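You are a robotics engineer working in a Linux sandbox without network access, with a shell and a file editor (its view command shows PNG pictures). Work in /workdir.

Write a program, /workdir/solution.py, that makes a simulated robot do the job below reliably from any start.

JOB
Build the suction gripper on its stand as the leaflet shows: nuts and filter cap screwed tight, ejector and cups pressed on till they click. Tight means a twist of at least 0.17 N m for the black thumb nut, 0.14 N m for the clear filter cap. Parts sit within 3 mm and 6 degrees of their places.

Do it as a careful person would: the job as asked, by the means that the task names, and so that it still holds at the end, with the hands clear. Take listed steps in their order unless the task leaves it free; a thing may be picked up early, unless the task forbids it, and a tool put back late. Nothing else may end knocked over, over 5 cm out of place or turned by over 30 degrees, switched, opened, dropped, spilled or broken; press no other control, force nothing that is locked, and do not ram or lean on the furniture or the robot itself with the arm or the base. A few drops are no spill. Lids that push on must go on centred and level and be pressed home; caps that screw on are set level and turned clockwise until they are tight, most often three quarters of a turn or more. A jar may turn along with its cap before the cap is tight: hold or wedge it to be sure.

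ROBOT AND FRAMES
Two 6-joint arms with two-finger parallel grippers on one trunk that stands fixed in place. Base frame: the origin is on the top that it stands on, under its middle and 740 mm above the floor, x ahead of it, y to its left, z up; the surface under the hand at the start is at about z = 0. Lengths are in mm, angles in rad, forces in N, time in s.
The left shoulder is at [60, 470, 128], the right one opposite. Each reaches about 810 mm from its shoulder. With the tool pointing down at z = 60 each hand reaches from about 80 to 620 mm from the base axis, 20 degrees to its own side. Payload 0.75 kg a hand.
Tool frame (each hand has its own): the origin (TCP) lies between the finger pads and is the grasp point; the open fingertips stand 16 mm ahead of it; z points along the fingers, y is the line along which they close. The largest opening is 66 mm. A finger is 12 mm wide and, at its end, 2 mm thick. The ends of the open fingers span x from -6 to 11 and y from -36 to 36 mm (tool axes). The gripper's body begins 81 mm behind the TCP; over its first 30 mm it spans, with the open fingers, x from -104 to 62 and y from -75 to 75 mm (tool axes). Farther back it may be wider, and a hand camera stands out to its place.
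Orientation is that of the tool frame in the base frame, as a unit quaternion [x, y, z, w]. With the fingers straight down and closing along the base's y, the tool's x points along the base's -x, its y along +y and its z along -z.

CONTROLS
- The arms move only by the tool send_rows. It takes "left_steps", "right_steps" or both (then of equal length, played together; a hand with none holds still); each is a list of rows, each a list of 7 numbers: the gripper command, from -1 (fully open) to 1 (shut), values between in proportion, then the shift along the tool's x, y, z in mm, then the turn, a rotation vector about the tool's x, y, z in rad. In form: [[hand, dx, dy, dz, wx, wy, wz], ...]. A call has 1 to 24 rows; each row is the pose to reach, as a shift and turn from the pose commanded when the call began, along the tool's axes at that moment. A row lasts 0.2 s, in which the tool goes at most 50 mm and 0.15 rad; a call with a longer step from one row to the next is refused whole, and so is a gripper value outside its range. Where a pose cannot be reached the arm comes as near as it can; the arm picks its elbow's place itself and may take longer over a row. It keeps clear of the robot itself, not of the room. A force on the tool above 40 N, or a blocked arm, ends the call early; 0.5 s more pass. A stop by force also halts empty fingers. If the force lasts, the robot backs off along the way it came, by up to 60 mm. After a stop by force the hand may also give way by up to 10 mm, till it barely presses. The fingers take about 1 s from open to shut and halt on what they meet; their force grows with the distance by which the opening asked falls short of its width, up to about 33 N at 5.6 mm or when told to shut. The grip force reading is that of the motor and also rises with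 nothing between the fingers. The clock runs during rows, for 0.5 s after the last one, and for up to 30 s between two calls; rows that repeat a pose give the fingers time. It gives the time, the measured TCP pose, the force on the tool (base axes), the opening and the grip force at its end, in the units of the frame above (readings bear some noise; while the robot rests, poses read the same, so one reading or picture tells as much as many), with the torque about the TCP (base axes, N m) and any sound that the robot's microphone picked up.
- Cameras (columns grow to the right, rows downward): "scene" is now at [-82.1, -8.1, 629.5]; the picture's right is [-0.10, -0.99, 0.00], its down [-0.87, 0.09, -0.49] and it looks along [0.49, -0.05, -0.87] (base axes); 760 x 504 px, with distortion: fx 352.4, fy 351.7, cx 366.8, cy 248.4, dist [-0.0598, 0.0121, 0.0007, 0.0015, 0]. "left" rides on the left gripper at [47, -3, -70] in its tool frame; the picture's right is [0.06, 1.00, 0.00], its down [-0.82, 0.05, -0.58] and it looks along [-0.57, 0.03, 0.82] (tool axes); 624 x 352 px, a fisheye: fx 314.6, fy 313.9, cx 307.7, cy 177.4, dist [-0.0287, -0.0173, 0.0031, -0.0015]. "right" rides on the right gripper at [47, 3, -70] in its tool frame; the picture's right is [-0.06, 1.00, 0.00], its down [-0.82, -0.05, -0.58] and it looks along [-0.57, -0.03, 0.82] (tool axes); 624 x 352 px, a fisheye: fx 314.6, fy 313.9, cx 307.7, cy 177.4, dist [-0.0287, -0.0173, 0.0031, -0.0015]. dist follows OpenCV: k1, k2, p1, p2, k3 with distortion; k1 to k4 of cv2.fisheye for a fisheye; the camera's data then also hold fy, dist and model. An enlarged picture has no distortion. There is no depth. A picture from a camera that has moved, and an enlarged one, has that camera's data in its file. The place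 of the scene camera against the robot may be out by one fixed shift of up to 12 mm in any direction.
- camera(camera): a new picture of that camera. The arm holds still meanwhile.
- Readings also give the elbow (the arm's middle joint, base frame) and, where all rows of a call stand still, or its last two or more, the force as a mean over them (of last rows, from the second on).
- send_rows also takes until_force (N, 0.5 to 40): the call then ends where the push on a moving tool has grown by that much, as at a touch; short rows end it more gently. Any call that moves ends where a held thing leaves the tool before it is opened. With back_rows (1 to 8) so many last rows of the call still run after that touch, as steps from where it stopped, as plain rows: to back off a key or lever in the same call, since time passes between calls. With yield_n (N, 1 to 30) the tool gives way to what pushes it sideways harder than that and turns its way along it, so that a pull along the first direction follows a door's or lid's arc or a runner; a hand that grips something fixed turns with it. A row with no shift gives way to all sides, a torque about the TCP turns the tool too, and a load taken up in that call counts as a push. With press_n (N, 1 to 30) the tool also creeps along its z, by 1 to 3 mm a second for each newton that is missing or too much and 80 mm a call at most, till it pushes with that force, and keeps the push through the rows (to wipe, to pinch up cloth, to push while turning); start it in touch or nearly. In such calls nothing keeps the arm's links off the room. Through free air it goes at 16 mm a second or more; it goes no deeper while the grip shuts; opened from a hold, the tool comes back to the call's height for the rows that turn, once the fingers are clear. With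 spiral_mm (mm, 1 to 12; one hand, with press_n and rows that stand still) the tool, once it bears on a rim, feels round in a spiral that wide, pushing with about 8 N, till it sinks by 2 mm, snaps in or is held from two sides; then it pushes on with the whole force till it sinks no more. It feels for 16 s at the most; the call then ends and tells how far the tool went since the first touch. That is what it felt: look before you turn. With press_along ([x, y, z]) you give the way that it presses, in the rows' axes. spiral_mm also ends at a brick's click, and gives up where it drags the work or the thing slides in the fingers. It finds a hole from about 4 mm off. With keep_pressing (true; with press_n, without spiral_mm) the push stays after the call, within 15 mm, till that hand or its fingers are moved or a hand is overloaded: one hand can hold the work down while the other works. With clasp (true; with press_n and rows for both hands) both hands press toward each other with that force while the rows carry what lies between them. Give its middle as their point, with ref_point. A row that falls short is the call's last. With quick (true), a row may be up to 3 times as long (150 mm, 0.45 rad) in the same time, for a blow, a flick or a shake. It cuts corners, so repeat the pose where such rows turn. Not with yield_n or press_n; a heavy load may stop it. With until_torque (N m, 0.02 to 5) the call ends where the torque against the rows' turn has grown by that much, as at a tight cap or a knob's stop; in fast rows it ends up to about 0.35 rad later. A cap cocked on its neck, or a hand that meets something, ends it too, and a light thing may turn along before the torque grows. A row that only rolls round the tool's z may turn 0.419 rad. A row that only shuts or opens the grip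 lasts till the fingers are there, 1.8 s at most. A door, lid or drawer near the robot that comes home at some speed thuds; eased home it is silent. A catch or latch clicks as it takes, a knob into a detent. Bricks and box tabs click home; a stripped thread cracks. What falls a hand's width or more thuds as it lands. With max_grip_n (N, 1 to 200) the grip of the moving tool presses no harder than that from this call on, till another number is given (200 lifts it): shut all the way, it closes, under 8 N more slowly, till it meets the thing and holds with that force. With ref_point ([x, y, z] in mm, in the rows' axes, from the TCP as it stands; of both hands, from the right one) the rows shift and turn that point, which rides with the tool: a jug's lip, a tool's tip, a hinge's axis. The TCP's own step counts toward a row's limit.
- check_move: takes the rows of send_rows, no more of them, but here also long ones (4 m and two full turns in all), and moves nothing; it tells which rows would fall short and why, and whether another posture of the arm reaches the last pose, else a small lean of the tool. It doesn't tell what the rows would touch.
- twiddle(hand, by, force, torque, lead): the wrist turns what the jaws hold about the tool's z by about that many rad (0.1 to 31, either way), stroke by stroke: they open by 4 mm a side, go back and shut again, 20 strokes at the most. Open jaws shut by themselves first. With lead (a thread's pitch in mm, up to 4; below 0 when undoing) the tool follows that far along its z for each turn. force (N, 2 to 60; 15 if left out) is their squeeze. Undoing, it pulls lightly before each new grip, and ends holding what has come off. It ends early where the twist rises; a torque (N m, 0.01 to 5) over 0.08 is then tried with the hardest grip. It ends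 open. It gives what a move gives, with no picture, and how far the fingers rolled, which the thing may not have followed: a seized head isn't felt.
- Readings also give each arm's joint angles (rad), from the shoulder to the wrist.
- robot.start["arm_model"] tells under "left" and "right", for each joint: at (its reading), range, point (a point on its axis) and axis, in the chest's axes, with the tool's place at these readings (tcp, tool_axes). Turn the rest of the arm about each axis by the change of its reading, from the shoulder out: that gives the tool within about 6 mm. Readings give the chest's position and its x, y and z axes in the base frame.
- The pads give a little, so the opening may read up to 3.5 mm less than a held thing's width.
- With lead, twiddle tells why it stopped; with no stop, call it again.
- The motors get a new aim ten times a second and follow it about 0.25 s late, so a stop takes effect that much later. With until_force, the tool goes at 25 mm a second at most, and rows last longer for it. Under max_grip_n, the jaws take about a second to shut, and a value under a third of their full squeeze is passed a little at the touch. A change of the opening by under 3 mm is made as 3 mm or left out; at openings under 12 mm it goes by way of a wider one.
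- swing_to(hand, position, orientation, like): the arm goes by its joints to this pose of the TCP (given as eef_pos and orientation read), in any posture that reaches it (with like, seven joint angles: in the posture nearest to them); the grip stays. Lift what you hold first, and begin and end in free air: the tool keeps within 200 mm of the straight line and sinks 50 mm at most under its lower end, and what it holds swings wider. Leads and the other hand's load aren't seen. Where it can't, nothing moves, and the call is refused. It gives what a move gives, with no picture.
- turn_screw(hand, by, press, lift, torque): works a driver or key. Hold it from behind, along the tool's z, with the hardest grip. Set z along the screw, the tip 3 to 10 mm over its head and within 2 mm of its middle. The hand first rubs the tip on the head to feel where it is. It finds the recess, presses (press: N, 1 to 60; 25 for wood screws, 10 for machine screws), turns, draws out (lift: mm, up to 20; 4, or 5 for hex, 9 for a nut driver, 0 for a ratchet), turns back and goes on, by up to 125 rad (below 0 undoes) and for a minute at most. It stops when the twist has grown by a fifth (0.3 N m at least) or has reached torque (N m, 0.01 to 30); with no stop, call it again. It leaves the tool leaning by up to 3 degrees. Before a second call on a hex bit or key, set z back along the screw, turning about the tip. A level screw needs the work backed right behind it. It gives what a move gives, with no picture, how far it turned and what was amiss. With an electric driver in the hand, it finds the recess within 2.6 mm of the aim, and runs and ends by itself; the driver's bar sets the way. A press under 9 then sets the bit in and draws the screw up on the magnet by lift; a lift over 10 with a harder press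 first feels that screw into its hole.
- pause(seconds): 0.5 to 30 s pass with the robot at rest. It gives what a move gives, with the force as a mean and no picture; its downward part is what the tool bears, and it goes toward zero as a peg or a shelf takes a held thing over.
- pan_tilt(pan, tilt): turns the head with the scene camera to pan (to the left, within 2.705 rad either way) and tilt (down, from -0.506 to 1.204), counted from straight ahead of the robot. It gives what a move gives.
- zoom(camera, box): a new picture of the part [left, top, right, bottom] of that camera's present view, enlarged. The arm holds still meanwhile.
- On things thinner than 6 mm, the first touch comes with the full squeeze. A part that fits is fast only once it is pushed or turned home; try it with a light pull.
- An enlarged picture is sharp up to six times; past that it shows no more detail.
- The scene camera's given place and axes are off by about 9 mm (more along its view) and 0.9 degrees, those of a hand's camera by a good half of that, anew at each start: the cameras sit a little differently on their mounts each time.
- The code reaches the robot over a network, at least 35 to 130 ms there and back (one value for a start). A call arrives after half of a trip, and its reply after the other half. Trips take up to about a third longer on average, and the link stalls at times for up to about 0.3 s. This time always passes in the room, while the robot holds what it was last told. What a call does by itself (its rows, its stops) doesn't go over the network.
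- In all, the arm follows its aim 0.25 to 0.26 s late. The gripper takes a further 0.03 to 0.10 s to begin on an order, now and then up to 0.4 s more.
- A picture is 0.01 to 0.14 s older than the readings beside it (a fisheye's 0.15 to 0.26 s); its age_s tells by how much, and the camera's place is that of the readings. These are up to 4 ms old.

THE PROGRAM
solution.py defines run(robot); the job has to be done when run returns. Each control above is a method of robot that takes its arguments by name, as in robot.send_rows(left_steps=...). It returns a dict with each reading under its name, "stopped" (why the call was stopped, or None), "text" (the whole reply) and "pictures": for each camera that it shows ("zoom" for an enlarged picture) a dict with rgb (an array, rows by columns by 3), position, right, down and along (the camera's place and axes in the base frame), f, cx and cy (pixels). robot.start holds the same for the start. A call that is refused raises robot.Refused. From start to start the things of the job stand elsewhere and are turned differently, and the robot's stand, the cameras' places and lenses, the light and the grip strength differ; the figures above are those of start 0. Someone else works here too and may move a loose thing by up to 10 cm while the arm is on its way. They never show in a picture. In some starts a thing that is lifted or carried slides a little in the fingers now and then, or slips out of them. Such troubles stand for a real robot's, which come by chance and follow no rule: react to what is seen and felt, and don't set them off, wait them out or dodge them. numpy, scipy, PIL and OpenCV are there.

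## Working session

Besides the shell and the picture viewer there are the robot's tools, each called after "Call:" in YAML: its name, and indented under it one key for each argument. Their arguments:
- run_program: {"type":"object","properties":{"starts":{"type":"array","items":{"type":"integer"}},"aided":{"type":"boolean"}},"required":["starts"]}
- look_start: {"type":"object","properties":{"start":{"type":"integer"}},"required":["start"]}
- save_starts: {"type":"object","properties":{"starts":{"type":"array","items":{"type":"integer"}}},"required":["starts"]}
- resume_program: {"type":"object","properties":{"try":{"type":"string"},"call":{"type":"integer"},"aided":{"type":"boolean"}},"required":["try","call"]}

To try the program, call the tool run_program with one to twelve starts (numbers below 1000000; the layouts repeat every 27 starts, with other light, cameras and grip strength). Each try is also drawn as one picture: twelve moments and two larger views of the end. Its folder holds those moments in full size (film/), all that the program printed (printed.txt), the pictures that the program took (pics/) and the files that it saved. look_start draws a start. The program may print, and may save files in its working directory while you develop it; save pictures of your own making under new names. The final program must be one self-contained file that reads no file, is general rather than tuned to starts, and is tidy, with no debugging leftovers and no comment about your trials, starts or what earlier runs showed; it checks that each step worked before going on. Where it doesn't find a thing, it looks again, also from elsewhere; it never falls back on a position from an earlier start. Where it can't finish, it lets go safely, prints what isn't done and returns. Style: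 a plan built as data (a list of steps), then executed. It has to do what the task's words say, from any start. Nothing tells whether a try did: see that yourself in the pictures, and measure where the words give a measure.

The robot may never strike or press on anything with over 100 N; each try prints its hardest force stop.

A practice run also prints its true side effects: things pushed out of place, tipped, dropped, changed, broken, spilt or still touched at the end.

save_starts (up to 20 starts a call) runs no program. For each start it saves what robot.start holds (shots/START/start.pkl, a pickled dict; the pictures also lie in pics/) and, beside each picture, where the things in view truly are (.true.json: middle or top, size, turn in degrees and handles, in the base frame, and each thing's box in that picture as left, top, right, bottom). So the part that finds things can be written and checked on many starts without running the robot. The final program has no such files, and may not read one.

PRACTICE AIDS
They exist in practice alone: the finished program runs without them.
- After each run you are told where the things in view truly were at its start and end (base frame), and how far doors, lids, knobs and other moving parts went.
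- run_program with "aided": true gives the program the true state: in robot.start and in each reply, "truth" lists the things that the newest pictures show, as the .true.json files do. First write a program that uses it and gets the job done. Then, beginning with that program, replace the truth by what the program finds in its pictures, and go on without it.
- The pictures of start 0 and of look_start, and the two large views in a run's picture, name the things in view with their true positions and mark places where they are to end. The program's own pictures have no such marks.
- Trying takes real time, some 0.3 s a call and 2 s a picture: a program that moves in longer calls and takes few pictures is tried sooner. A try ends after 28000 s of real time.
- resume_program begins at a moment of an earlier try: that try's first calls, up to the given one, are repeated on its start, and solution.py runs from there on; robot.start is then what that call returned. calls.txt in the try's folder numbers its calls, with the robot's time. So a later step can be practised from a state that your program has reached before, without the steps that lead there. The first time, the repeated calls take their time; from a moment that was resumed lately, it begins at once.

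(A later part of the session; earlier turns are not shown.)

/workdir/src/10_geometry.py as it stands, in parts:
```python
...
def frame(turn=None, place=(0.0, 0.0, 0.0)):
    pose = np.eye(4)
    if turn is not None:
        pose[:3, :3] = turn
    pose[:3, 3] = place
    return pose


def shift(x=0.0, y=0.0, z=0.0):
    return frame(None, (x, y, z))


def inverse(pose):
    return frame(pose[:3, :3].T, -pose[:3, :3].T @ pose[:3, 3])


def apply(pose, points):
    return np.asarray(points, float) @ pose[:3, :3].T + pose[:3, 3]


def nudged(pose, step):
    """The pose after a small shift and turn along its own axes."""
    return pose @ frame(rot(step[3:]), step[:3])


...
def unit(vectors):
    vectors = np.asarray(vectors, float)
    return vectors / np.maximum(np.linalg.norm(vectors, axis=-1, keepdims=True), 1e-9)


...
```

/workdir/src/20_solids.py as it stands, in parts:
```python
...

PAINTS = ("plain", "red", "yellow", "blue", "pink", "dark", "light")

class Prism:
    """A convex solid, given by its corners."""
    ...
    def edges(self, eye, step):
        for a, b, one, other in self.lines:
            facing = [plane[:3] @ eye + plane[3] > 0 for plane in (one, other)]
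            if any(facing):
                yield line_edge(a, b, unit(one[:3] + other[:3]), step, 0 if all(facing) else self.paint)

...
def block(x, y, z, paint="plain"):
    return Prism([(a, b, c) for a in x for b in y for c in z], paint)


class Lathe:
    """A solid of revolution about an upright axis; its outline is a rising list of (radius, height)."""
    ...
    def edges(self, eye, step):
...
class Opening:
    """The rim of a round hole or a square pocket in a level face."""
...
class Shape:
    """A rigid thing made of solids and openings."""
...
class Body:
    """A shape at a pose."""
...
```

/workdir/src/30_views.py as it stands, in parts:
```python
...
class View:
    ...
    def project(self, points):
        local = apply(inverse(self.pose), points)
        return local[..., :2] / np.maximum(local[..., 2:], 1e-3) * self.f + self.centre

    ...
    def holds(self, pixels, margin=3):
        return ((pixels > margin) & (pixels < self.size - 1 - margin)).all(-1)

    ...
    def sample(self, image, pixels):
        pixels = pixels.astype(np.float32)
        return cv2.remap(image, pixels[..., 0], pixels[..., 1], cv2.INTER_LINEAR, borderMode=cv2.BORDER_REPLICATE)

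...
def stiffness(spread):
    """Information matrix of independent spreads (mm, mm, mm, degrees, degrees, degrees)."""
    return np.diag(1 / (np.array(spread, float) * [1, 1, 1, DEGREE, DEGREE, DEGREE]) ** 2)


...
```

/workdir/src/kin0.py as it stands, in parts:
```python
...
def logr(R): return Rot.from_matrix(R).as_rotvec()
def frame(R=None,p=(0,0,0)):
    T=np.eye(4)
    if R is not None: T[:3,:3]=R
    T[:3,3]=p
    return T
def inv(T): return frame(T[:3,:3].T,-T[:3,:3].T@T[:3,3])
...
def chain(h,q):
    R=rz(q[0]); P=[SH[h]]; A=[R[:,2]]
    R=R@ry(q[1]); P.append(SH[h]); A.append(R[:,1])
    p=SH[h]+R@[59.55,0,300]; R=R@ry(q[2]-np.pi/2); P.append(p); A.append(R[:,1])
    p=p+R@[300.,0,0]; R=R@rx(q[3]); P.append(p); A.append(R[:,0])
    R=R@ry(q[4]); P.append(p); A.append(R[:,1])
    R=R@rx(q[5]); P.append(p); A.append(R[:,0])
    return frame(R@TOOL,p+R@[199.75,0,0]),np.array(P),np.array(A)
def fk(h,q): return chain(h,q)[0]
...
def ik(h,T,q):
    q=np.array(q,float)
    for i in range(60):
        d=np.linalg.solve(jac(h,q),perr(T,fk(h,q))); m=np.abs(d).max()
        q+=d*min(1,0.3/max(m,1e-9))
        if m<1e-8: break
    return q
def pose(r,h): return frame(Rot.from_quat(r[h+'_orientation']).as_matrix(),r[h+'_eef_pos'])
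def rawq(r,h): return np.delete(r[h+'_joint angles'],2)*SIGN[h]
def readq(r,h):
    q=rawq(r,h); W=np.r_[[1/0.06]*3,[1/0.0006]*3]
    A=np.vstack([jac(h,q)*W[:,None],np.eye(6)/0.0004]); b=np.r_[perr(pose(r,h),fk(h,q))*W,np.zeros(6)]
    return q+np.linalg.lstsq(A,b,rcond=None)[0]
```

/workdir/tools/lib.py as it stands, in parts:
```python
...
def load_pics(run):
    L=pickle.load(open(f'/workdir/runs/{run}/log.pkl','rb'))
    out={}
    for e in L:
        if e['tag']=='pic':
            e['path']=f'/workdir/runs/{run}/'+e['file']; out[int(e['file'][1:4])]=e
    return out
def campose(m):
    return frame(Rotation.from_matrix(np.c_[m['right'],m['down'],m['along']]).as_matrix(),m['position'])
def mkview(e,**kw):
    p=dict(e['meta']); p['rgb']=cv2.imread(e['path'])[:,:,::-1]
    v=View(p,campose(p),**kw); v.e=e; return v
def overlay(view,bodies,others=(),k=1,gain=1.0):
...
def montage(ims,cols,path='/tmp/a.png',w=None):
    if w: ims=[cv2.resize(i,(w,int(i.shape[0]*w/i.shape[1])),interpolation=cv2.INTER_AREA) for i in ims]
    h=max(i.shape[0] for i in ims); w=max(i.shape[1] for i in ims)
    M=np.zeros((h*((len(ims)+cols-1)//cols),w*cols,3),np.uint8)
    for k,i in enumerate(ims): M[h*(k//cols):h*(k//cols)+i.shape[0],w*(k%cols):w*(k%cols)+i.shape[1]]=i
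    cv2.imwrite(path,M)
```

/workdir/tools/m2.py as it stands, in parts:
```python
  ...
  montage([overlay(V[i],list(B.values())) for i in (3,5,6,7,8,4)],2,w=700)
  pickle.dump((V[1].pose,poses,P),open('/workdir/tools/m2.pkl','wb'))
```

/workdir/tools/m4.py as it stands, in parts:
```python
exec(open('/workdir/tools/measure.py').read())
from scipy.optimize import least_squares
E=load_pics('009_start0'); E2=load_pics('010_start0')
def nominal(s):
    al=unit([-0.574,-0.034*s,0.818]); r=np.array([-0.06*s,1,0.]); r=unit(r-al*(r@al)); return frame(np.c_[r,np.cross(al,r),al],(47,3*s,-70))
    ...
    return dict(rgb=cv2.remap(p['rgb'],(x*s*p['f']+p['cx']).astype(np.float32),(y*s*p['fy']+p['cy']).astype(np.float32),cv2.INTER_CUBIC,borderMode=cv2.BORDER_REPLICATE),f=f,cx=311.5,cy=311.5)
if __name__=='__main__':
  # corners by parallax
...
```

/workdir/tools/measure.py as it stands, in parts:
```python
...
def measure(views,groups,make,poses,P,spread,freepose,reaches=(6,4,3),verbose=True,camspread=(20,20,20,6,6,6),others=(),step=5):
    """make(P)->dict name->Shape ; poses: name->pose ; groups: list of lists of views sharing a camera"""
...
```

View /tmp/a.png

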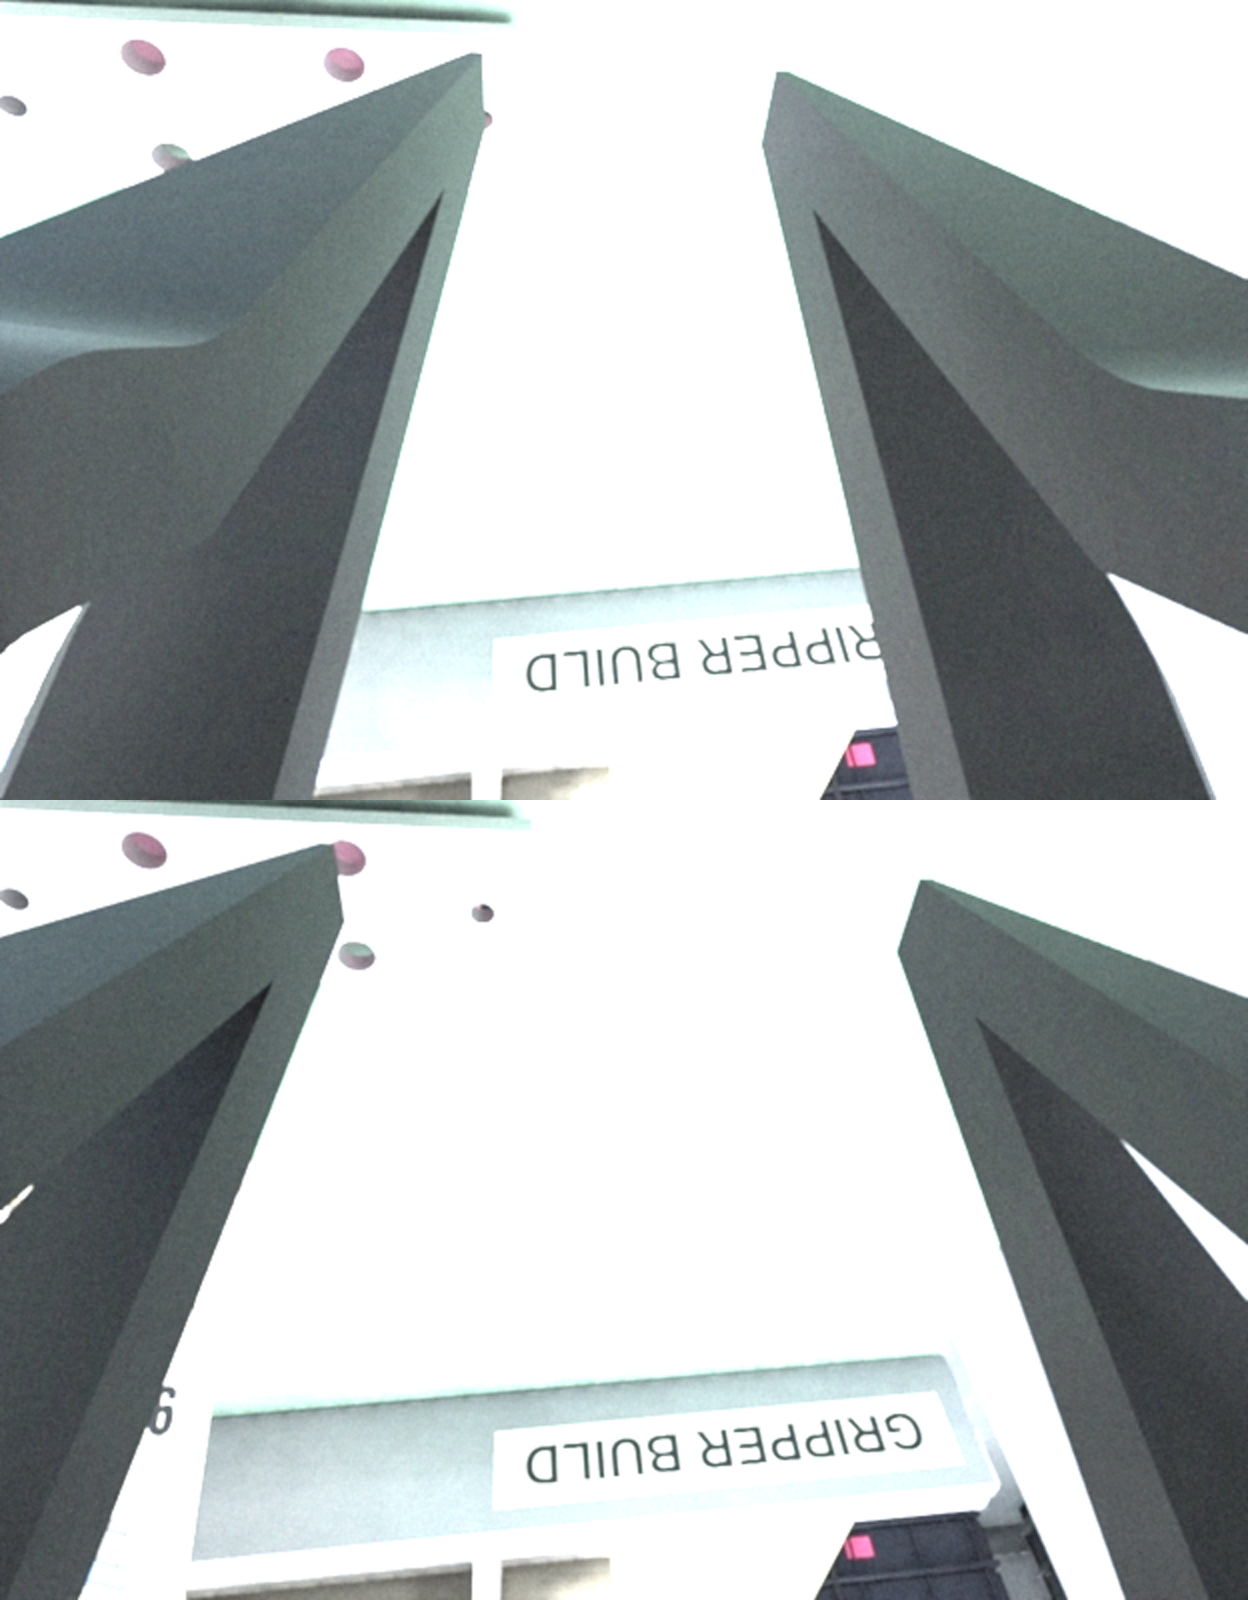

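```bash
cd /workdir; cat > tools/m6.py <<'EOF'
__name__='x'
exec(open('/workdir/tools/m4.py').read())
obs={(33.1,-1):dict(o=(472,54),i=(481,55),b=(484,128),a=(444,189),lb=(313,800),li=(240,322),lo=(0,238),hu=(225,520),hl=(272,800)),
(33.1,1):dict(i=(778,72),o=(788,73),b=(763,147),a=(812,208),lb=(915,800),li=(1090,360),lo=(1248,281),hu=(1108,572),hl=(970,800)),
(66,-1):dict(o=(323,45),i=(333,46),b=(343,121),a=(274,181),lb=(80,780),li=(0,246),lo=(0,138),hu=(33,386),hl=(5,790)),
(66,1):dict(i=(921,80),o=(932,81),b=(898,152),a=(974,214),lb=(1125,800),li=(1248,275),lo=(1248,199),hu=(1124,340),hl=(1207,800))}
v=mkview(E[24])
X0=np.array([[6.5,1.2,12],[6.5,0,12],[-3.3,0,12],[2.3,1,-8],[-9,2,-30],[14,2,-30],[14,16,-30],[8,2,-30],[-3,2,-30]],float); names='o i b a lb li lo hu hl'.split()
frm=dict(lb='b',li='i',lo='o',hu='a',hl='a')
def f(x):
    v.pose=frame(rot(x[3:6])@nominal(-1)[:3,:3],nominal(-1)[:3,3]+[0,x[1],0]); X=dict(zip(names,x[6:].reshape(-1,3))); r=[x[[0,2]],x[3:6]/0.009*0.3,(x[6:].reshape(-1,3)[4:,2]+30)]
    for (w,s),o in obs.items():
        pr=lambda n:v.project((X[n]+[0,w/2,0])*[1,s,1])
        for n,p in o.items():
            p=(np.array(p)+0.5)/2-0.5+[0,224]
            if n in frm: a,b=pr(frm[n]),pr(n); d=unit(b-a); r.append([d[0]*(p-a)[1]-d[1]*(p-a)[0]])
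            else: r.append(pr(n)-p)
    return np.concatenate(r)
s=least_squares(f,np.r_[np.zeros(6),X0.ravel()]); print(s.x[:6]*[1,1,1,57,57,57],np.abs(s.fun).max()); print(dict(zip(names,s.x[6:].reshape(-1,3).round(2).tolist())))
EOF
python tools/m6.py
```

```text
[ 0.   -2.51 -0.    0.07 -0.   -0.19] 1.634182822327361
{'o': [6.38, 1.09, 11.31], 'i': [6.1, 0.16, 11.92], 'b': [-3.49, 0.07, 11.61], 'a': [-0.15, 1.8, -5.27], 'lb': [-17.61, 3.88, -30.0], 'li': [15.06, 3.9, -30.0], 'lo': [14.97, 19.61, -30.0], 'hu': [5.28, 4.03, -30.0], 'hl': [-8.64, 4.18, -30.0]}
```

```bash
cd /workdir; cat exp/e5.py | head -24; cat > src/25_drawings.py <<'EOF'
# ---------------------------------------------------------------- drawings (mm; z is up as built)

PIN_PLACES = ((-43.0, 0.0), (81.0, -20.0))
STUD_PLACES = ((-104.0, 0.0), (18.0, 0.0))
PLUNGER_PLACES = ((-68.0, 16.0), (-18.0, 16.0), (-68.0, -16.0), (-18.0, -16.0))
BOSS_PLACE, POCKET_PLACE = (101.0, 0.0), (59.0, 5.0)
STAND_TOP = 26.0

STAND = Shape(
    block((-107, 107), (-45, 45), (0, 10), "grey"),
    block((-93, -23), (-24, 24), (10, STAND_TOP), "light"),
    block((48, 97), (-28, 24), (10, STAND_TOP), "light"),
    block((-130, 130), (-13, 13), (0, 3), "grey"),
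    *[Lathe([(3, STAND_TOP), (3, 39), (1.2, 42)], at=place) for place in PIN_PLACES], spacing=12)
MANIFOLD = Shape(
    block((-121, 121), (-28, 28), (0, 20), "blue"),
    Lathe([(12, 20), (12, 27), (11, 28), (3, 28), (3, 37.5), (1.6, 40)], at=BOSS_PLACE),
    *[Lathe([(7, 20), (7, 23), (3, 23), (3, 44), (2, 46)], at=place) for place in STUD_PLACES],
    *[Opening((*place, 20), 5.35) for place in PLUNGER_PLACES],
    *[Opening((*place, 20), 3.5) for place in PIN_PLACES],
    Opening((*POCKET_PLACE, 20), (5.4, 12.4)), spacing=8)
KEEPER = Shape(
    block((-74, 74), (-26, 26), (0, 8), "light"),
    *[Opening((x, y, 8), 5.5) for x in (-25, 25) for y in (-16, 16)],
    *[Opening((x, 0, 8), 3.5) for x in (-61, 61)], spacing=8)
KEEPER_REST = Shape(block((-60, 60), (-17, 17), (0, 12), "pink"), spacing=12)
LONG_TRAY = Shape(
    block((-120, 120), (-30, 30), (0, 14), "pink"),
    Opening((-2, 0, 14), 8.0), Opening((100, 5, 14), (6.0, 13.0)), spacing=12)
WIDE_TRAY = Shape(
    block((-95, 95), (-45, 45), (0, 18), "pink"),
    *[Opening((x, y, 18), radius) for x in (-69, -23, 23, 69) for y, radius in ((24, 8.0), (-24, 5.7))], spacing=12)
PLUNGER = Shape(
    Lathe([(4.2, 0), (5, 1), (5, 12), (8, 12), (8, 15), (5, 15), (5, 29)], "yellow"),
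    Lathe([(4.8, 29), (4.8, 42)]),
    Lathe([(5, 42), (5, 44.5), (3, 46), (3, 52.7), (1.6, 55)], "yellow"))
NUT = Shape(Lathe([(7, 0), (7, 5), (11.7, 5), (11.7, 15)], "dark"),
            Opening((0, 0, 15), 4.0), Opening((0, 0, 0), 4.0, facing=-1))
FILTER = Shape(Lathe([(7, 0), (7, 22)], "light"), Opening((0, 0, 22), 3.5), Opening((0, 0, 0), 3.5, facing=-1))
CAP = Shape(Lathe([(16.2, 0), (16.2, 12)], "dark"), Lathe([(15.3, 12), (15.3, 36)]),
            Opening((0, 0, 0), 12.5, facing=-1))
CUP = Shape(Lathe([(7, 0), (7, 11), (10.5, 14), (8.1, 17), (10.5, 20), (8.1, 22.5), (11, 27)], "red"),
            Opening((0, 0, 0), 3.2, facing=-1))
EJECTOR = Shape(
    block((-9, 9), (-20, 20), (8, 37), "grey"), block((-5, 5), (-7, 17), (0, 8), "dark"),
    Lathe([(6.9, 37), (6.9, 55.5)], "yellow", at=(0, 9.7)),
    Lathe([(5.2, 37), (5.2, 44), (4.3, 44), (4.3, 53)], at=(0, -10.7)),
    Lathe([(4.6, 53), (4.6, 56)], "blue", at=(0, -10.7)))
EOF
python - <<'EOF'
import re
p='/workdir/src/20_solids.py'; s=open(p).read(); s=s.replace('"dark", "light")','"dark", "light", "grey")'); open(p,'w').write(s)
EOF
cat > tools/c1.py <<'EOF'
exec(open('/workdir/tools/measure.py').read())
exec(open('/workdir/src/kin0.py').read().replace('def frame','def _frame').replace('def pose','def rpose'))
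def grain(v,blur):
    if blur not in v.maps:
        gx,gy=(cv2.Sobel(v.tone,cv2.CV_32F,a,b,scale=1/8) for a,b in((1,0),(0,1)))
        xx,yy,xy=(gx*gx).sum(2),(gy*gy).sum(2),(gx*gy).sum(2)
        F=np.dstack([xx-yy,2*xy])/(xx+yy+0.15**2)[...,None]
        v.maps[blur]=cv2.GaussianBlur(F,(0,0),blur)*max(1,blur/2)
    return v.maps[blur]
def scan(v,bodies,span=7,step=0.7):
    E=[(apply(b.pose,e[0]),e[2]) for b in bodies for e in [v.edges(b,bodies,8)] if len(e[0])]
    P=apply(inverse(v.pose),np.vstack([e[0] for e in E])); n=np.vstack([e[1] for e in E])
    g=np.arange(-span,span+.01,step); W=np.array([(a,b,c) for a in g for b in g for c in np.arange(-span,span+.1,1.75)])*DEGREE
    R=Rotation.from_rotvec(W).as_matrix(); L=P@R; px=L[...,:2]/L[...,2:]*v.f+v.centre
    F=v.sample(grain(v,3),px); sc=((F[...,0]*(n[:,0]**2-n[:,1]**2)+F[...,1]*2*n[:,0]*n[:,1])*v.holds(px)).mean(1)
    v.pose=v.pose@frame(R[sc.argmax()]); return sc.max()
def fingers(w):
    return Shape(*[Prism([(x,s*(y+w/2),z) for x,y,z in[(-3.5,0,16),(6.2,0,16),(-3.5,1.1,16),(6.2,1.1,16),(-26,6,-51),(20,6,-51),(-26,30,-51),(20,30,-51)]]) for s in(1,-1)],spacing=8)
def nominal(s):
    al=unit([-0.574,-0.034*s,0.818]); r=np.array([-0.06*s,1,0.]); r=unit(r-al*(r@al)); return frame(np.c_[r,np.cross(al,r),al],(47,3*s,-70))
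if __name__=='__main__':
  _,poses,_=pickle.load(open('/workdir/tools/m2.pkl','rb'))
  B=[Body(s,poses[n]) for n,s in dict(man=MANIFOLD,kee=KEEPER,sta=STAND,ft=LONG_TRAY,pt=WIDE_TRAY).items()]
  out={}; ims=[]
  for run,h,s,dm in(('009_start0','left',-1,(0,-2.5,4.2)),('010_start0','right',1,(0.4,-1.8,4))):
    E=load_pics(run); out[h]=[]
    for i,e in E.items():
        if not(e['note']=='cal' or e['note'].startswith('dith')): continue
        v=mkview(e); v.covers=[Body(fingers(64),v.pose@inverse(shift(*dm)@nominal(s)))]
        sc=scan(v,B); m,H=fit([v],B,{v:stiffness((15,15,15,3,3,3))},reaches=(16,10,6,4,2))
        C=np.sqrt(np.diag(np.linalg.inv(H)))*[1,1,1,57,57,57]
        print(h,i,'%.2f'%sc,np.array([m[b] for b in B]),gap(v.pose,campose(e['meta']))*[1,1,1,57,57,57],C)
        out[h].append(dict(i=i,note=e['note'],pose=v.pose,H=H,q=readq(e['r'],h),qc=e['qc'][h],m=max(m.values()),e=e))
        if e['note']=='cal' and i%4==0: ims.append(overlay(v,B))
  pickle.dump(out,open('/workdir/tools/c1.pkl','wb')); montage(ims[:8],4,w=470)
EOF
time python tools/c1.py | cut -c1-150 | head -45
```

```text
def tilted(yaw,tilt,roll=0): return down(np.radians(yaw))@ry(np.radians(tilt))@rx(np.radians(roll))
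BAND=np.array([5.5,12,10,4.5,4,5])/1000
def run(robot):
    R=Rig(robot); rng=np.random.default_rng(1)
    try:
        R.goto({'right':frame(down(0),[380,-440,250]),'left':frame(down(0),[380,470,250])},hold=2)
        R.pic('scene',None,'whole'); R.pic('scene',[110,130,570,400],'all')
        for b in ([120,240,200,320],[190,225,270,290],[135,185,225,240],[255,195,325,260],[325,195,395,260],[395,165,520,215],[410,200,530,265]): R.pic('scene',b,'geo')
        def look(h,target,yaw,tilt,dist,half,tag,n=1):
            Rt=tilted(yaw,tilt); d=np.array([-0.33,0,0.944]); cam=np.array([47,0,-70.])
            p=np.array(target)-Rt@(cam+d*dist); C=fk(h,R.qc[h])
            R.goto({h:frame(C[:3,:3],C[:3,3]*[1,1,0]+[0,0,150])})
            R.goto({h:frame(Rt,[p[0],p[1],150])}); R.goto({h:frame(Rt,p)},hold=3)
            pic=R.pic(h,None,tag); im=pic['rgb']
            v=np.c_[pic['right'],pic['down'],pic['along']].T@(np.array(target)-pic['position'])
            u=pic['cx']+pic['f']*v[0]/v[2]; w=pic['cy']+pic['f']*v[1]/v[2]
            R.pic(h,[u-half,max(w-half,0),u+half,max(w-half,0)+2*half],tag)
        look('left',[228,283,22],20,20,210,170,'manifold')
        look('left',[200,360,22],20,-15,150,110,'manifold')
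        look('left',[222,300,22],20,20,150,110,'manifold')
        look('left',[255,210,22],20,20,150,110,'manifold')
        look('left',[255,210,22],20,-15,150,110,'manifold')
        look('left',[372,337,20],-5,-10,190,140,'keeper')
        for g in (1,0.5,0,-1):
left 25 0.54 [0.93 0.71 0.81 0.   0.  ] [ -3.21 -11.14  -7.34   0.69  -5.28  -4.49] [0.16 0.15 0.07 0.04 0.04 0.02]Traceback (most recent call last):
  File "/workdir/tools/c1.py", line 33, in <module>
    out[h].append(dict(i=i,note=e['note'],pose=v.pose,H=H,q=readq(e['r'],h),qc=e['qc'][h],m=max(m.values()),e=e))
                                                            ~~~~~^^^^^^^^^^
  File "<string>", line 41, in readq
NameError: name 'pose' is not defined. Did you mean: 'rpose'?

real	0m0.832s
user	0m0.705s
sys	0m0.242s
```

View /tmp/a.png

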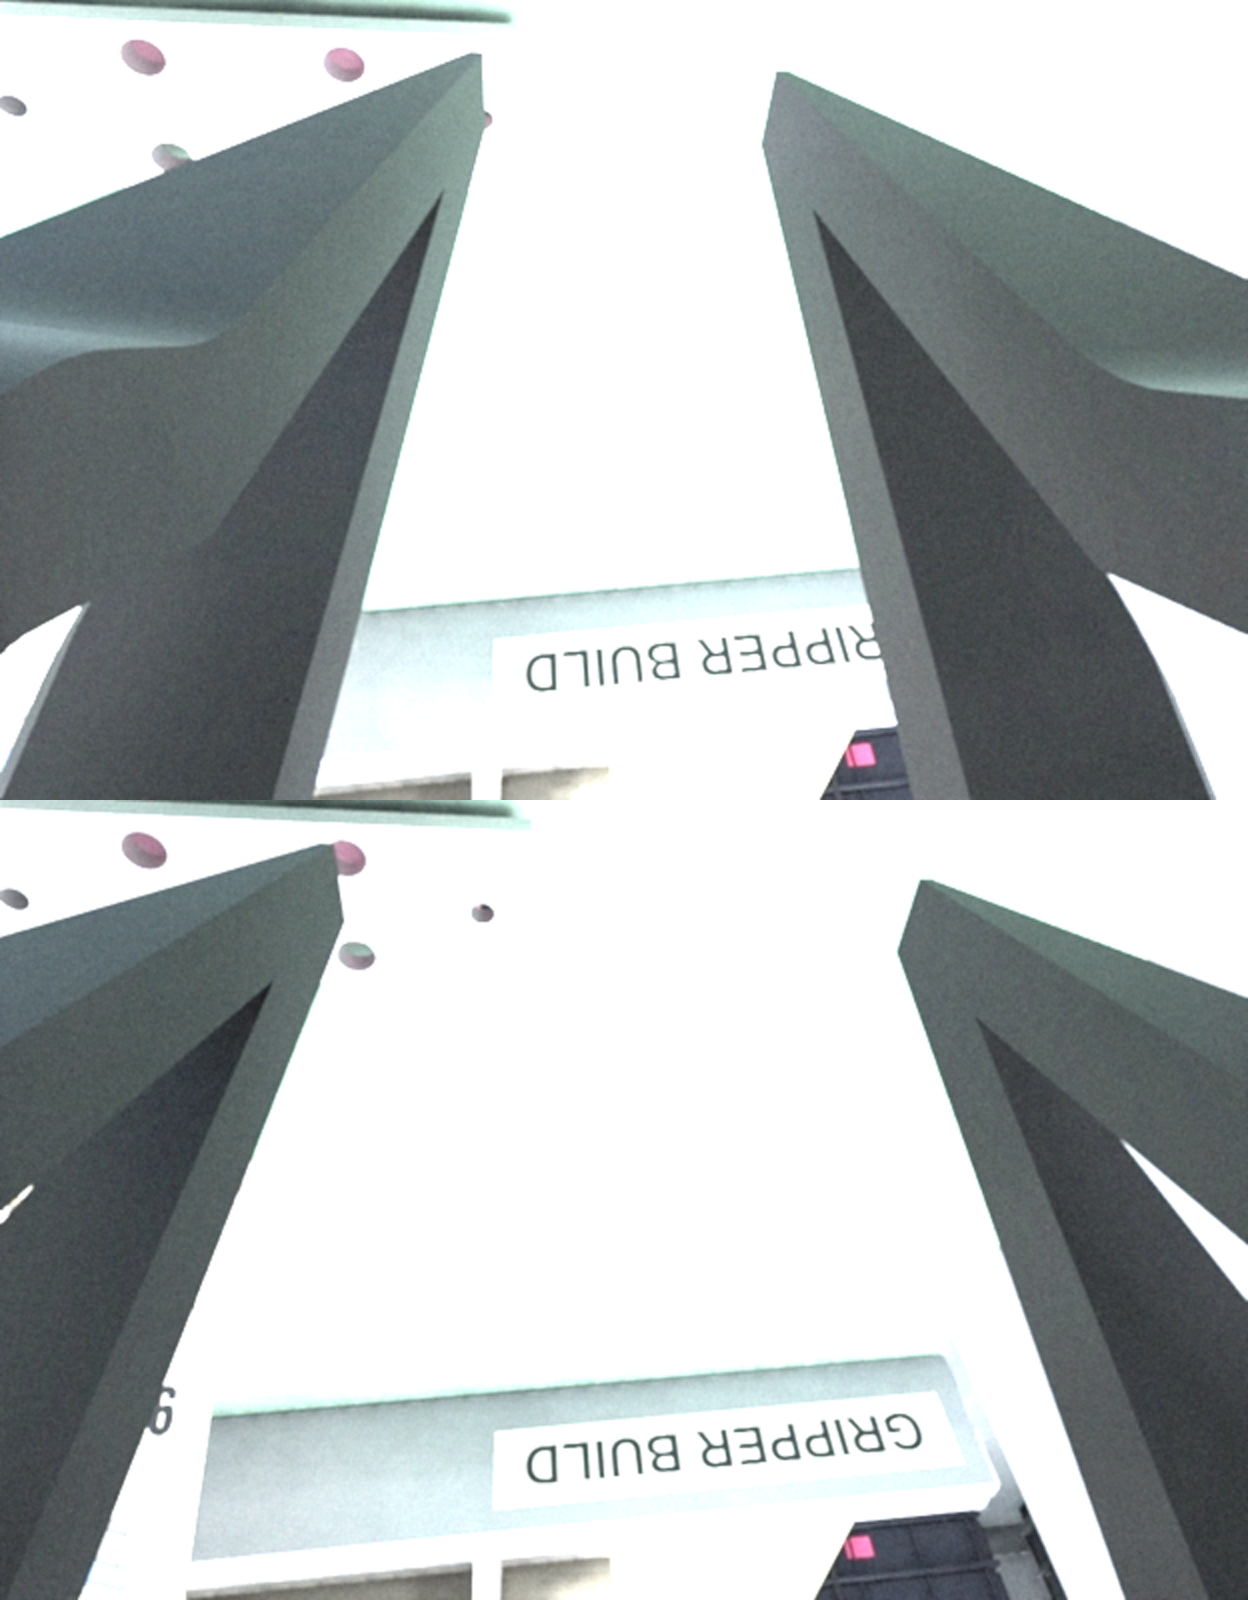

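```bash
cd /workdir; sed -i "s/.replace('def pose','def rpose')//" tools/c1.py; time python tools/c1.py | cut -c1-150 | head -40
```

```text
left 25 0.54 [0.93 0.71 0.81 0.   0.  ] [ -3.21 -11.14  -7.34   0.69  -5.28  -4.49] [0.16 0.15 0.07 0.04 0.04 0.02]
left 26 0.55 [0.47 0.   0.73 0.82 0.96] [-7.66 -7.74  3.19  1.67 -5.91 -2.6 ] [0.26 0.2  0.09 0.03 0.06 0.03]
left 27 0.56 [0.91 0.97 0.88 0.93 0.  ] [ -4.41 -11.65  -4.15   0.35  -5.18  -4.7 ] [0.12 0.23 0.12 0.05 0.03 0.04]
left 28 0.52 [0.39 0.   0.49 0.9  0.89] [-10.37  -7.31   1.28   1.48  -5.14  -1.85] [0.29 0.29 0.11 0.04 0.06 0.05]
left 29 0.56 [0.78 0.   0.78 0.99 0.99] [-5.45 -6.8  -7.09  2.7  -5.67 -3.19] [0.23 0.19 0.08 0.03 0.04 0.07]
left 30 0.55 [0.9  0.66 0.7  0.41 0.99] [ -9.49 -11.83 -11.54   0.71  -5.91  -2.29] [0.16 0.23 0.07 0.06 0.02 0.01]
left 31 0.64 [0.71 0.   0.66 0.19 0.39] [-1.15  3.76 -5.3  -2.83 -4.68 -3.67] [0.33 0.25 0.21 0.04 0.09 0.06]
left 32 0.58 [0.8  0.   0.82 1.   0.01] [ -9.51 -10.42 -10.31   0.94  -6.25  -2.36] [0.43 0.4  0.14 0.08 0.09 0.07]
left 33 0.52 [0.96 0.9  0.8  1.   0.98] [ -4.92 -12.58  -5.07  -0.35  -5.48  -4.24] [0.15 0.2  0.09 0.04 0.02 0.01]
left 34 0.52 [0.4  0.08 0.74 0.2  0.77] [-12.01 -14.24 -13.45   0.95  -5.71  -1.11] [0.3  0.4  0.15 0.09 0.05 0.01]
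left 35 0.58 [0.9  0.78 0.73 0.43 0.33] [-12.97 -12.94 -14.16   0.49  -5.57  -0.59] [0.16 0.22 0.09 0.05 0.02 0.01]
left 36 0.48 [0.89 0.51 0.86 0.94 0.  ] [ -5.11 -13.33  -5.37  -0.48  -5.49  -3.87] [0.18 0.25 0.11 0.06 0.03 0.02]
left 37 0.54 [0.86 0.   0.81 0.78 0.99] [-7.52 -8.6  -3.55  1.53 -6.01 -2.27] [0.25 0.16 0.07 0.03 0.06 0.03]
left 38 0.53 [0.96 0.91 0.76 1.   0.98] [-4.08 -8.12 -3.92  1.57 -5.58 -3.35] [0.2  0.12 0.06 0.02 0.05 0.02]
right 20 0.48 [0.77 0.   0.63 0.   0.  ] [ 4.49 -2.37  1.22 -1.96  4.39 -4.44] [0.35 0.28 0.15 0.04 0.09 0.1 ]
right 21 0.67 [0.   0.   0.83 0.98 0.89] [ 5.44 -3.61  1.41 -0.97  3.12 -4.65] [0.33 0.31 0.1  0.07 0.07 0.04]
right 22 0.53 [0.95 0.2  0.71 0.99 1.  ] [ 6.51 -7.41 -2.2   0.21  3.54 -5.46] [0.15 0.17 0.08 0.04 0.02 0.01]
right 23 0.62 [0.   0.   0.62 0.68 0.85] [ 3.5  -7.01  0.26 -0.35  1.95 -5.1 ] [0.46 0.42 0.21 0.09 0.09 0.03]
right 24 0.60 [0.   0.   0.75 0.99 0.99] [ 6.09 -7.87 -2.94  0.77  1.98 -5.33] [0.15 0.18 0.12 0.06 0.02 0.02]
right 25 0.44 [0.87 0.98 0.74 0.95 1.  ] [  3.42 -10.09  -1.37  -0.21   2.88  -5.43] [0.17 0.15 0.07 0.02 0.04 0.02]
right 26 0.63 [0.   0.   0.68 0.98 0.99] [ 5.08 -5.82  0.67 -1.27  2.16 -4.7 ] [0.38 0.33 0.19 0.07 0.09 0.04]
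right 27 0.66 [0.   0.26 0.59 0.96 0.95] [ 2.53 -7.51 -0.7  -0.17  2.84 -5.14] [0.2  0.3  0.16 0.07 0.04 0.02]
right 28 0.44 [0.9  0.89 0.74 0.95 0.  ] [ 5.21 -9.88 -3.23 -0.41  4.31 -4.76] [0.26 0.25 0.09 0.04 0.05 0.05]
right 29 0.45 [0.94 0.88 0.73 0.9  0.99] [  3.75 -10.82   0.7   -1.01   1.99  -5.2 ] [0.18 0.15 0.1  0.02 0.04 0.01]
right 30 0.45 [0.92 0.9  0.7  0.84 0.96] [ 2.6  -8.96  1.72 -1.1   2.42 -5.  ] [0.15 0.14 0.09 0.02 0.03 0.01]
right 31 0.45 [0.9  0.33 0.75 0.   0.  ] [  4.43 -10.39  -6.05  -0.56   4.73  -3.74] [0.5  0.46 0.23 0.05 0.09 0.13]
right 32 0.66 [0.   0.   0.86 0.99 0.97] [ 5.03 -4.49  1.18 -1.    2.42 -4.63] [0.25 0.29 0.09 0.07 0.05 0.04]
right 33 0.53 [0.93 0.   0.8  0.39 1.  ] [ 3.85 -7.1   2.86 -0.99  2.91 -3.99] [0.21 0.44 0.14 0.11 0.03 0.01]
right 34 0.69 [0.   0.   0.71 0.77 1.  ] [ 3.03 -4.32 -2.13  0.38  2.69 -5.28] [0.23 0.3  0.13 0.07 0.04 0.02]
right 35 0.52 [0.   0.   0.59 0.88 0.86] [ 6.22 -5.88 -2.77  0.19  1.69 -5.66] [0.21 0.19 0.07 0.05 0.05 0.03]
right 36 0.49 [0.89 0.89 0.7  0.96 0.92] [  4.18 -10.     1.43  -1.12   2.9   -4.93] [0.13 0.15 0.07 0.02 0.03 0.02]
right 37 0.60 [0.94 0.   0.71 0.8  0.99] [ 3.32 -6.57  1.15 -0.34  3.27 -4.63] [0.14 0.32 0.1  0.08 0.02 0.01]
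right 38 0.75 [0.   0.   0.66 0.   0.69] [ 0.85 -4.36  0.34 -1.41  1.6  -4.62] [0.18 0.31 0.1  0.09 0.05 0.03]
right 39 0.73 [0.   0.   0.67 0.   0.64] [ 1.16 -4.4   0.37 -1.42  1.66 -4.59] [0.17 0.31 0.1  0.09 0.05 0.03]
right 40 0.75 [0.   0.   0.69 0.   0.6 ] [ 4.76 -4.44  1.41 -1.37  2.73 -4.72] [0.16 0.37 0.1  0.11 0.04 0.03]
right 41 0.77 [0.   0.   0.69 0.   0.68] [ 4.9  -4.52  1.54 -1.37  2.8  -4.74] [0.16 0.38 0.1  0.11 0.05 0.03]
right 42 0.75 [0.   0.   0.69 0.   0.68] [ 5.27 -4.61  1.75 -1.39  2.9  -4.7 ] [0.17 0.4  0.1  0.12 0.05 0.03]
right 43 0.73 [0.   0.   0.65 0.   0.62] [ 1.4  -4.26  0.78 -1.41  1.69 -4.6 ] [0.17 0.31 0.1  0.09 0.05 0.03]
right 44 0.73 [0.   0.   0.67 0.   0.6 ] [ 4.62 -4.52  1.21 -1.4   2.63 -4.79] [0.15 0.35 0.1  0.11 0.04 0.03]
right 45 0.73 [0.   0.   0.65 0.   0.6 ] [ 4.39 -4.43  0.94 -1.47  2.54 -4.76] [0.16 0.36 0.11 0.11 0.05 0.03]
real	0m12.651s
user	0m12.103s
sys	0m1.079s
```

```bash
cd /workdir; cat > tools/c2.py <<'EOF'
__name__='x'
exec(open('/workdir/tools/c1.py').read())
from scipy.optimize import least_squares
D=pickle.load(open('/workdir/tools/c1.pkl','rb'))
def torque(h,q):
    T,P,A=chain(h,q); pts=[(P[1]+P[2])/2,(P[2]+P[3])/2,apply(T,(10,0,-115))]; m=[0.8,0.75,0.75]; first=[2,3,6]
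    return np.array([sum(np.cross(p-P[j],[0,0,-9.81*mm])@A[j]/1000 for p,mm,f in zip(pts,m,first) if j<f) for j in range(6)])
for h,s,dm in(('left',-1,(0,-2.5,4.2)),('right',1,(0.4,-1.8,4))):
    d=D[h]; M0=shift(*dm)@nominal(s)
    def model(x,e): return frame(rot(x[15:18]/1000),x[12:15])@fk(h,e['q']+x[:6]/1000+x[6:12]/1000*torque(h,e['q']))@nudged(np.eye(4),x[18:24]*[1,1,1,.001,.001,.001])@M0
    sp=np.r_[[40]*6,[10]*6,[2,2,1],[1,1,2],[2]*3,[8]*3]
    f=lambda x:np.concatenate([x/sp]+[gap(e['pose'],model(x,e))/[1.5,1.5,1.5,.008,.008,.008] for e in d if e['note']=='cal'])
    x=least_squares(f,np.zeros(24)).x; print(h,'off',x[:6],'flex',x[6:12],'base',x[12:18],'mount',x[18:])
    prev=None
    for e in d:
        g=gap(e['pose'],model(x,e)); T=e['pose']@inverse(nudged(np.eye(4),x[18:24]*[1,1,1,.001,.001,.001])@M0); T=inverse(frame(rot(x[15:18]/1000),x[12:15]))@T
        dq=(ik(h,T,e['q'])-e['q'])*1000-x[:6]-x[6:12]*torque(h,e['q'])
        if e['note']=='cal' or e['i']%2==0: print(e['i'],(g*[1,1,1,57,57,57]).round(1),'dq',dq.round(0),'lag',((e['qc']-e['q'])*1000).round(0),'tq',torque(h,e['q'])[1:5].round(1))
EOF
python tools/c2.py
```

```text
left off [-42.08   1.56   7.88  97.04 -32.2   -8.26] flex [ 0.    0.32 -1.74  1.03 -0.49  0.13] base [-0.22 -3.3   0.25  0.38 -0.07 -0.2 ] mount [ 3.32 -1.64 -1.69 -2.78 -2.68 -0.33]
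25 [-1.2  0.5 -1.3  0.  -0.1  0. ] dq [-3. -1.  6.  2. -4. -6.] lag [ -3.   5. -15. -13.  -3.  -2.] tq [ 4.   3.  -0.1 -0. ]
26 [-0.8 -1.   4.2  1.  -0.1  0.3] dq [ -4.   9. -24.   7.  32.  -2.] lag [ -1.  -8.  -9. -16.  -2.   8.] tq [ 6.6  3.1 -0.1 -0.2]
27 [-0.  -2.2  0.6  0.4 -0.1 -0.1] dq [ -4.   9. -11.   3.   9.  -2.] lag [ -2. -20.   2. -24.  -5.   9.] tq [ 3.4  3.2 -0.1  0.1]
28 [-1.4 -0.9  8.9  1.   0.7  0.6] dq [ -1.   7. -38.  -4.  50. -13.] lag [  9.  -6. -11. -22.  -3.  11.] tq [ 5.9  3.2  0.1 -0.1]
29 [-0.4 -1.7 -0.6  0.3 -0.7 -0.1] dq [ -9.   2.  -1.  15.  -7. -12.] lag [  7. -19.   4. -21.   2.   9.] tq [4.4 3.2 0.1 0.1]
30 [ 0.8  0.4 -1.9 -0.1 -0.1 -0. ] dq [  2.  -1.   8.   1. -10.   2.] lag [ -2.  -3. -16. -19.  -0.  -3.] tq [6.6 3.3 0.1 0. ]
31 [ 4.1  8.2 -1.2 -2.9  1.1 -0.6] dq [ 24. -41.  52. -29. -55.  40.] lag [ -1. -26.   3. -17.  -1.  12.] tq [ 5.5  3.1 -0.  -0.2]
32 [-0.2 -0.7 -2.   0.2 -0.4 -0.1] dq [-4.  3.  1.  8. -4. -3.] lag [  8.  -4. -16. -17.   0.  -2.] tq [ 6.2  3.3  0.1 -0. ]
33 [-1.1 -0.3 -1.   0.1 -0.2 -0.1] dq [-5.  2.  1.  5.  0. -5.] lag [ -4. -17.  -3. -16.   2.   2.] tq [ 3.5  3.2 -0.1  0.1]
34 [ 0.1 -1.2 -0.7 -0.1  0.1  0.3] dq [-0.  3. -2. -2. -2. -6.] lag [  5.  -3. -18. -22.  -1.  -2.] tq [ 7.   3.2  0.2 -0.1]
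35 [ 1.5  0.4 -1.4 -0.2  0.2  0.2] dq [  4.  -5.  15.  -5. -13.   1.] lag [ -4.  -5. -14. -15.   2.   4.] tq [ 7.8  3.1  0.2 -0.2]
36 [-1.5  0.7 -0.9  0.   0.  -0. ] dq [-3. -2.  6. -1. -1. -4.] lag [ -1. -24.  -1. -13.  -1.   0.] tq [ 5.   3.2 -0.2 -0.1]
37 [-0.2 -2.2 -1.2  0.4 -0.3  0.1] dq [ -4.  10. -11.   7.   5.  -5.] lag [  7.  -6.  -7. -17.  -6.   9.] tq [ 6.7  3.1 -0.1 -0.2]
38 [ 0.2 -1.6 -0.9  0.3  0.   0.2] dq [-1.  9. -7.  2.  5. -4.] lag [  7. -26.  10. -13.  -7.   0.] tq [ 5.1  3.  -0.1 -0.2]
right off [-20.56  -3.3   -4.69  37.58  40.54  61.62] flex [ 0.   -0.31  2.08  1.18 -1.89 -0.04] base [ 4.74 -0.48 -0.1   0.22  0.52  2.15] mount [ 1.69 -0.15 -0.08 -8.87 -3.15  2.46]
20 [-1.   6.7  2.7 -0.7  0.3  0. ] dq [  8.  26. -50.  -4.  36.  15.] lag [-15.  -2. -11.  14.  12.  -4.] tq [ 6.7  3.3 -0.   0. ]
21 [ 1.7  1.  -0.2 -0.2  0.2 -0.1] dq [ -2.   8. -11.   1.   9.   1.] lag [-13. -17.  -1.  12.  21.  17.] tq [ 5.8  3.2 -0.2 -0. ]
22 [-0.4 -0.3  0.8  0.1  0.3 -0. ] dq [-1. -2.  0.  7.  1. -4.] lag [ -5. -17.  -2.  19.   9. -17.] tq [5.7 3.3 0.1 0.1]
23 [ 0.1 -0.6  0.2  0.1  0.   0.2] dq [-1. -2.  2.  0. -2. -3.] lag [-10. -12. -20.  11.  21.   7.] tq [ 4.9  3.1  0.  -0.1]
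24 [-0.4  0.  -0.9  0.1 -0.  -0.1] dq [ 1. -1.  5. -0. -5.  4.] lag [ -2.   7. -19.  11.  11.   5.] tq [ 6.6  3.3  0.2 -0. ]
25 [ 0.6 -0.7  0.3  0.1  0.  -0. ] dq [-3. -2.  1.  1. -0. -3.] lag [-15. -14.  -5.  14.  24.  -8.] tq [ 4.4  3.1  0.1 -0.1]
26 [ 0.2 -0.7 -0.4 -0.1  0.   0.1] dq [-1. -1.  3. -0. -0. -3.] lag [ -4.   3. -18.  15.  17.   8.] tq [ 5.8  3.2 -0.1 -0.1]
27 [ 0.1 -0.2 -0.2 -0.  -0.  -0. ] dq [-0. -0.  1. -1. -1.  1.] lag [-16. -11.  -9.  12.  21.  -9.] tq [ 4.9  3.2  0.  -0.1]
28 [-0.5 -1.6  0.1  0.2  0.2  0.1] dq [-1. -6.  8.  5. -4. -4.] lag [ -5.  10. -25.  20.  16. -10.] tq [5.4 3.4 0.1 0.1]
29 [ 0.3 -0.8  0.2  0.  -0.2  0. ] dq [-1. -3.  3. -3. -1. -1.] lag [-11.  -6. -11.   6.  25.  -6.] tq [ 4.8  3.   0.1 -0.2]
30 [ 0.9 -0.6  0.4  0.   0.   0. ] dq [-3. -1. -1. -1.  1. -3.] lag [-12.  -7. -10.  13.  21.   6.] tq [ 4.6  3.   0.  -0.2]
31 [ 0.8 -2.9 -3.2  0.6 -0.   0.3] dq [ -7.  -9.  22.  11. -18. -21.] lag [ -6.   7. -25.  17.  20.  -4.] tq [ 5.   3.3 -0.1  0.1]
32 [ 1.1  1.  -0.4 -0.2  0.1 -0. ] dq [-1.  7. -9. -1.  6.  1.] lag [-15.   4. -15.  13.  19.   9.] tq [ 6.2  3.2 -0.1 -0.1]
33 [-1.  -0.5 -0.1 -0.1 -0.1  0. ] dq [ 2. -4.  7. -2. -3.  0.] lag [-4. -0. -6. 14. 13.  1.] tq [ 7.3  3.3 -0.2 -0.1]
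34 [ 0.2  0.7 -0.   0.  -0.1 -0.1] dq [ 1.  1. -1. -2. -1.  4.] lag [-14.  -4. -13.   7.  24.   3.] tq [4.1 3.3 0.  0.1]
35 [ 0.5  0.3 -0.1  0.1 -0.1 -0.1] dq [-0.  1. -1. -1. -2.  1.] lag [ -4.  11. -29.  13.  26.  -2.] tq [4.7 3.2 0.1 0. ]
36 [-0.1 -1.   0.4  0.   0.1  0. ] dq [-1. -3.  4.  2. -0. -2.] lag [ -3.   8. -26.  17.  22.  -7.] tq [ 6.1  3.1 -0.  -0.1]
37 [-0.3 -0.2  0.   0.   0.1  0. ] dq [-0. -1.  2.  1. -1. -0.] lag [-15. -10. -25.   9.  20.  10.] tq [ 6.2  3.3 -0.1 -0. ]
38 [-4.1  1.9 -1.9 -0.6 -1.1 -0. ] dq [ 14.  -2.   5. -20.  -7.  17.] lag [-12.  -3.   4.  13.   5.   1.] tq [ 7.2  3.2 -0.1 -0.1]
40 [-0.   1.6 -1.2 -0.5  0.1 -0.2] dq [  2.   9. -12.  -3.  10.   8.] lag [-10.  -9.   8.  13.   6.   2.] tq [ 7.2  3.2 -0.1 -0.1]
42 [ 0.2  1.6 -1.  -0.5  0.2 -0.2] dq [  1.  10. -14.  -1.  11.   7.] lag [-5. -3.  0. 13.  4.  9.] tq [ 7.2  3.2 -0.1 -0.1]
44 [-0.4  1.6 -1.1 -0.5 -0.1 -0.2] dq [  3.   8. -10.  -4.   8.   9.] lag [ -4. -20.  11.  13.   5.   8.] tq [ 7.2  3.2 -0.1 -0.1]
46 [-3.9  2.  -2.  -0.6 -1.  -0. ] dq [ 14.  -0.   2. -19.  -5.  16.] lag [-10.  -0.  -8.  12.  13.   6.] tq [ 7.2  3.2 -0.1 -0.1]
48 [-4.2  1.4 -2.  -0.4 -1.1 -0. ] dq [ 13.  -4.   9. -19. -10.  16.] lag [-9. -8. -3. 13. 20.  4.] tq [ 7.2  3.2 -0.1 -0.1]
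50 [-4.2  1.7 -2.1 -0.5 -1.1 -0. ] dq [ 14.  -3.   6. -20.  -8.  16.] lag [-5. -4. -7. 10. 14.  7.] tq [ 7.2  3.2 -0.2 -0.1]
52 [-0.   1.6 -1.1 -0.5  0.1 -0.2] dq [  2.   9. -12.  -2.   9.   7.] lag [-10.  -7.  -3.  10.  10.   3.] tq [ 7.2  3.2 -0.2 -0.1]
54 [-0.3  1.6 -1.2 -0.5 -0.  -0.3] dq [  3.   8. -10.  -4.   7.   9.] lag [ -4. -14.  -5.   9.  16.   6.] tq [ 7.2  3.2 -0.2 -0.1]
56 [-4.3  1.6 -2.2 -0.5 -1.1 -0. ] dq [ 14.  -4.   9. -20. -10.  16.] lag [-6. -5.  0. 13. 14.  8.] tq [ 7.2  3.2 -0.1 -0.1]
58 [ 0.1  1.7 -1.4 -0.5  0.  -0.2] dq [  2.  10. -13.  -3.  10.   7.] lag [-5. -4. -7. 13. 14.  5.] tq [ 7.2  3.2 -0.1 -0.1]
60 [-4.4  1.5 -2.2 -0.5 -1.1 -0. ] dq [ 14.  -3.   8. -20.  -9.  17.] lag [ -9. -10.  -2.  11.  16.   1.] tq [ 7.2  3.2 -0.2 -0.1]
62 [-0.9  1.8 -1.9 -0.6 -0.3 -0.1] dq [  5.   9. -10.  -9.   7.   9.] lag [-10. -11.  -3.  10.   9.   3.] tq [ 7.2  3.2 -0.2 -0.1]
64 [ 0.2  1.7 -1.1 -0.4  0.1 -0.2] dq [  1.   9. -12.  -1.   8.   7.] lag [ -9. -11.  -6.  11.   9.   7.] tq [ 7.2  3.2 -0.1 -0.1]
66 [-3.9  0.3 -1.2 -0.4 -0.9  0.2] dq [ 11.  -6.  10. -16.  -7.   8.] lag [-7. -9. -1. 13. 10.  3.] tq [ 7.3  3.2 -0.1 -0.1]
68 [-0.3  1.7 -1.  -0.5  0.1 -0.3] dq [  3.   8. -11.  -2.   9.  10.] lag [ -7. -14.  -5.  13.  15.   2.] tq [ 7.2  3.2 -0.1 -0.1]
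```

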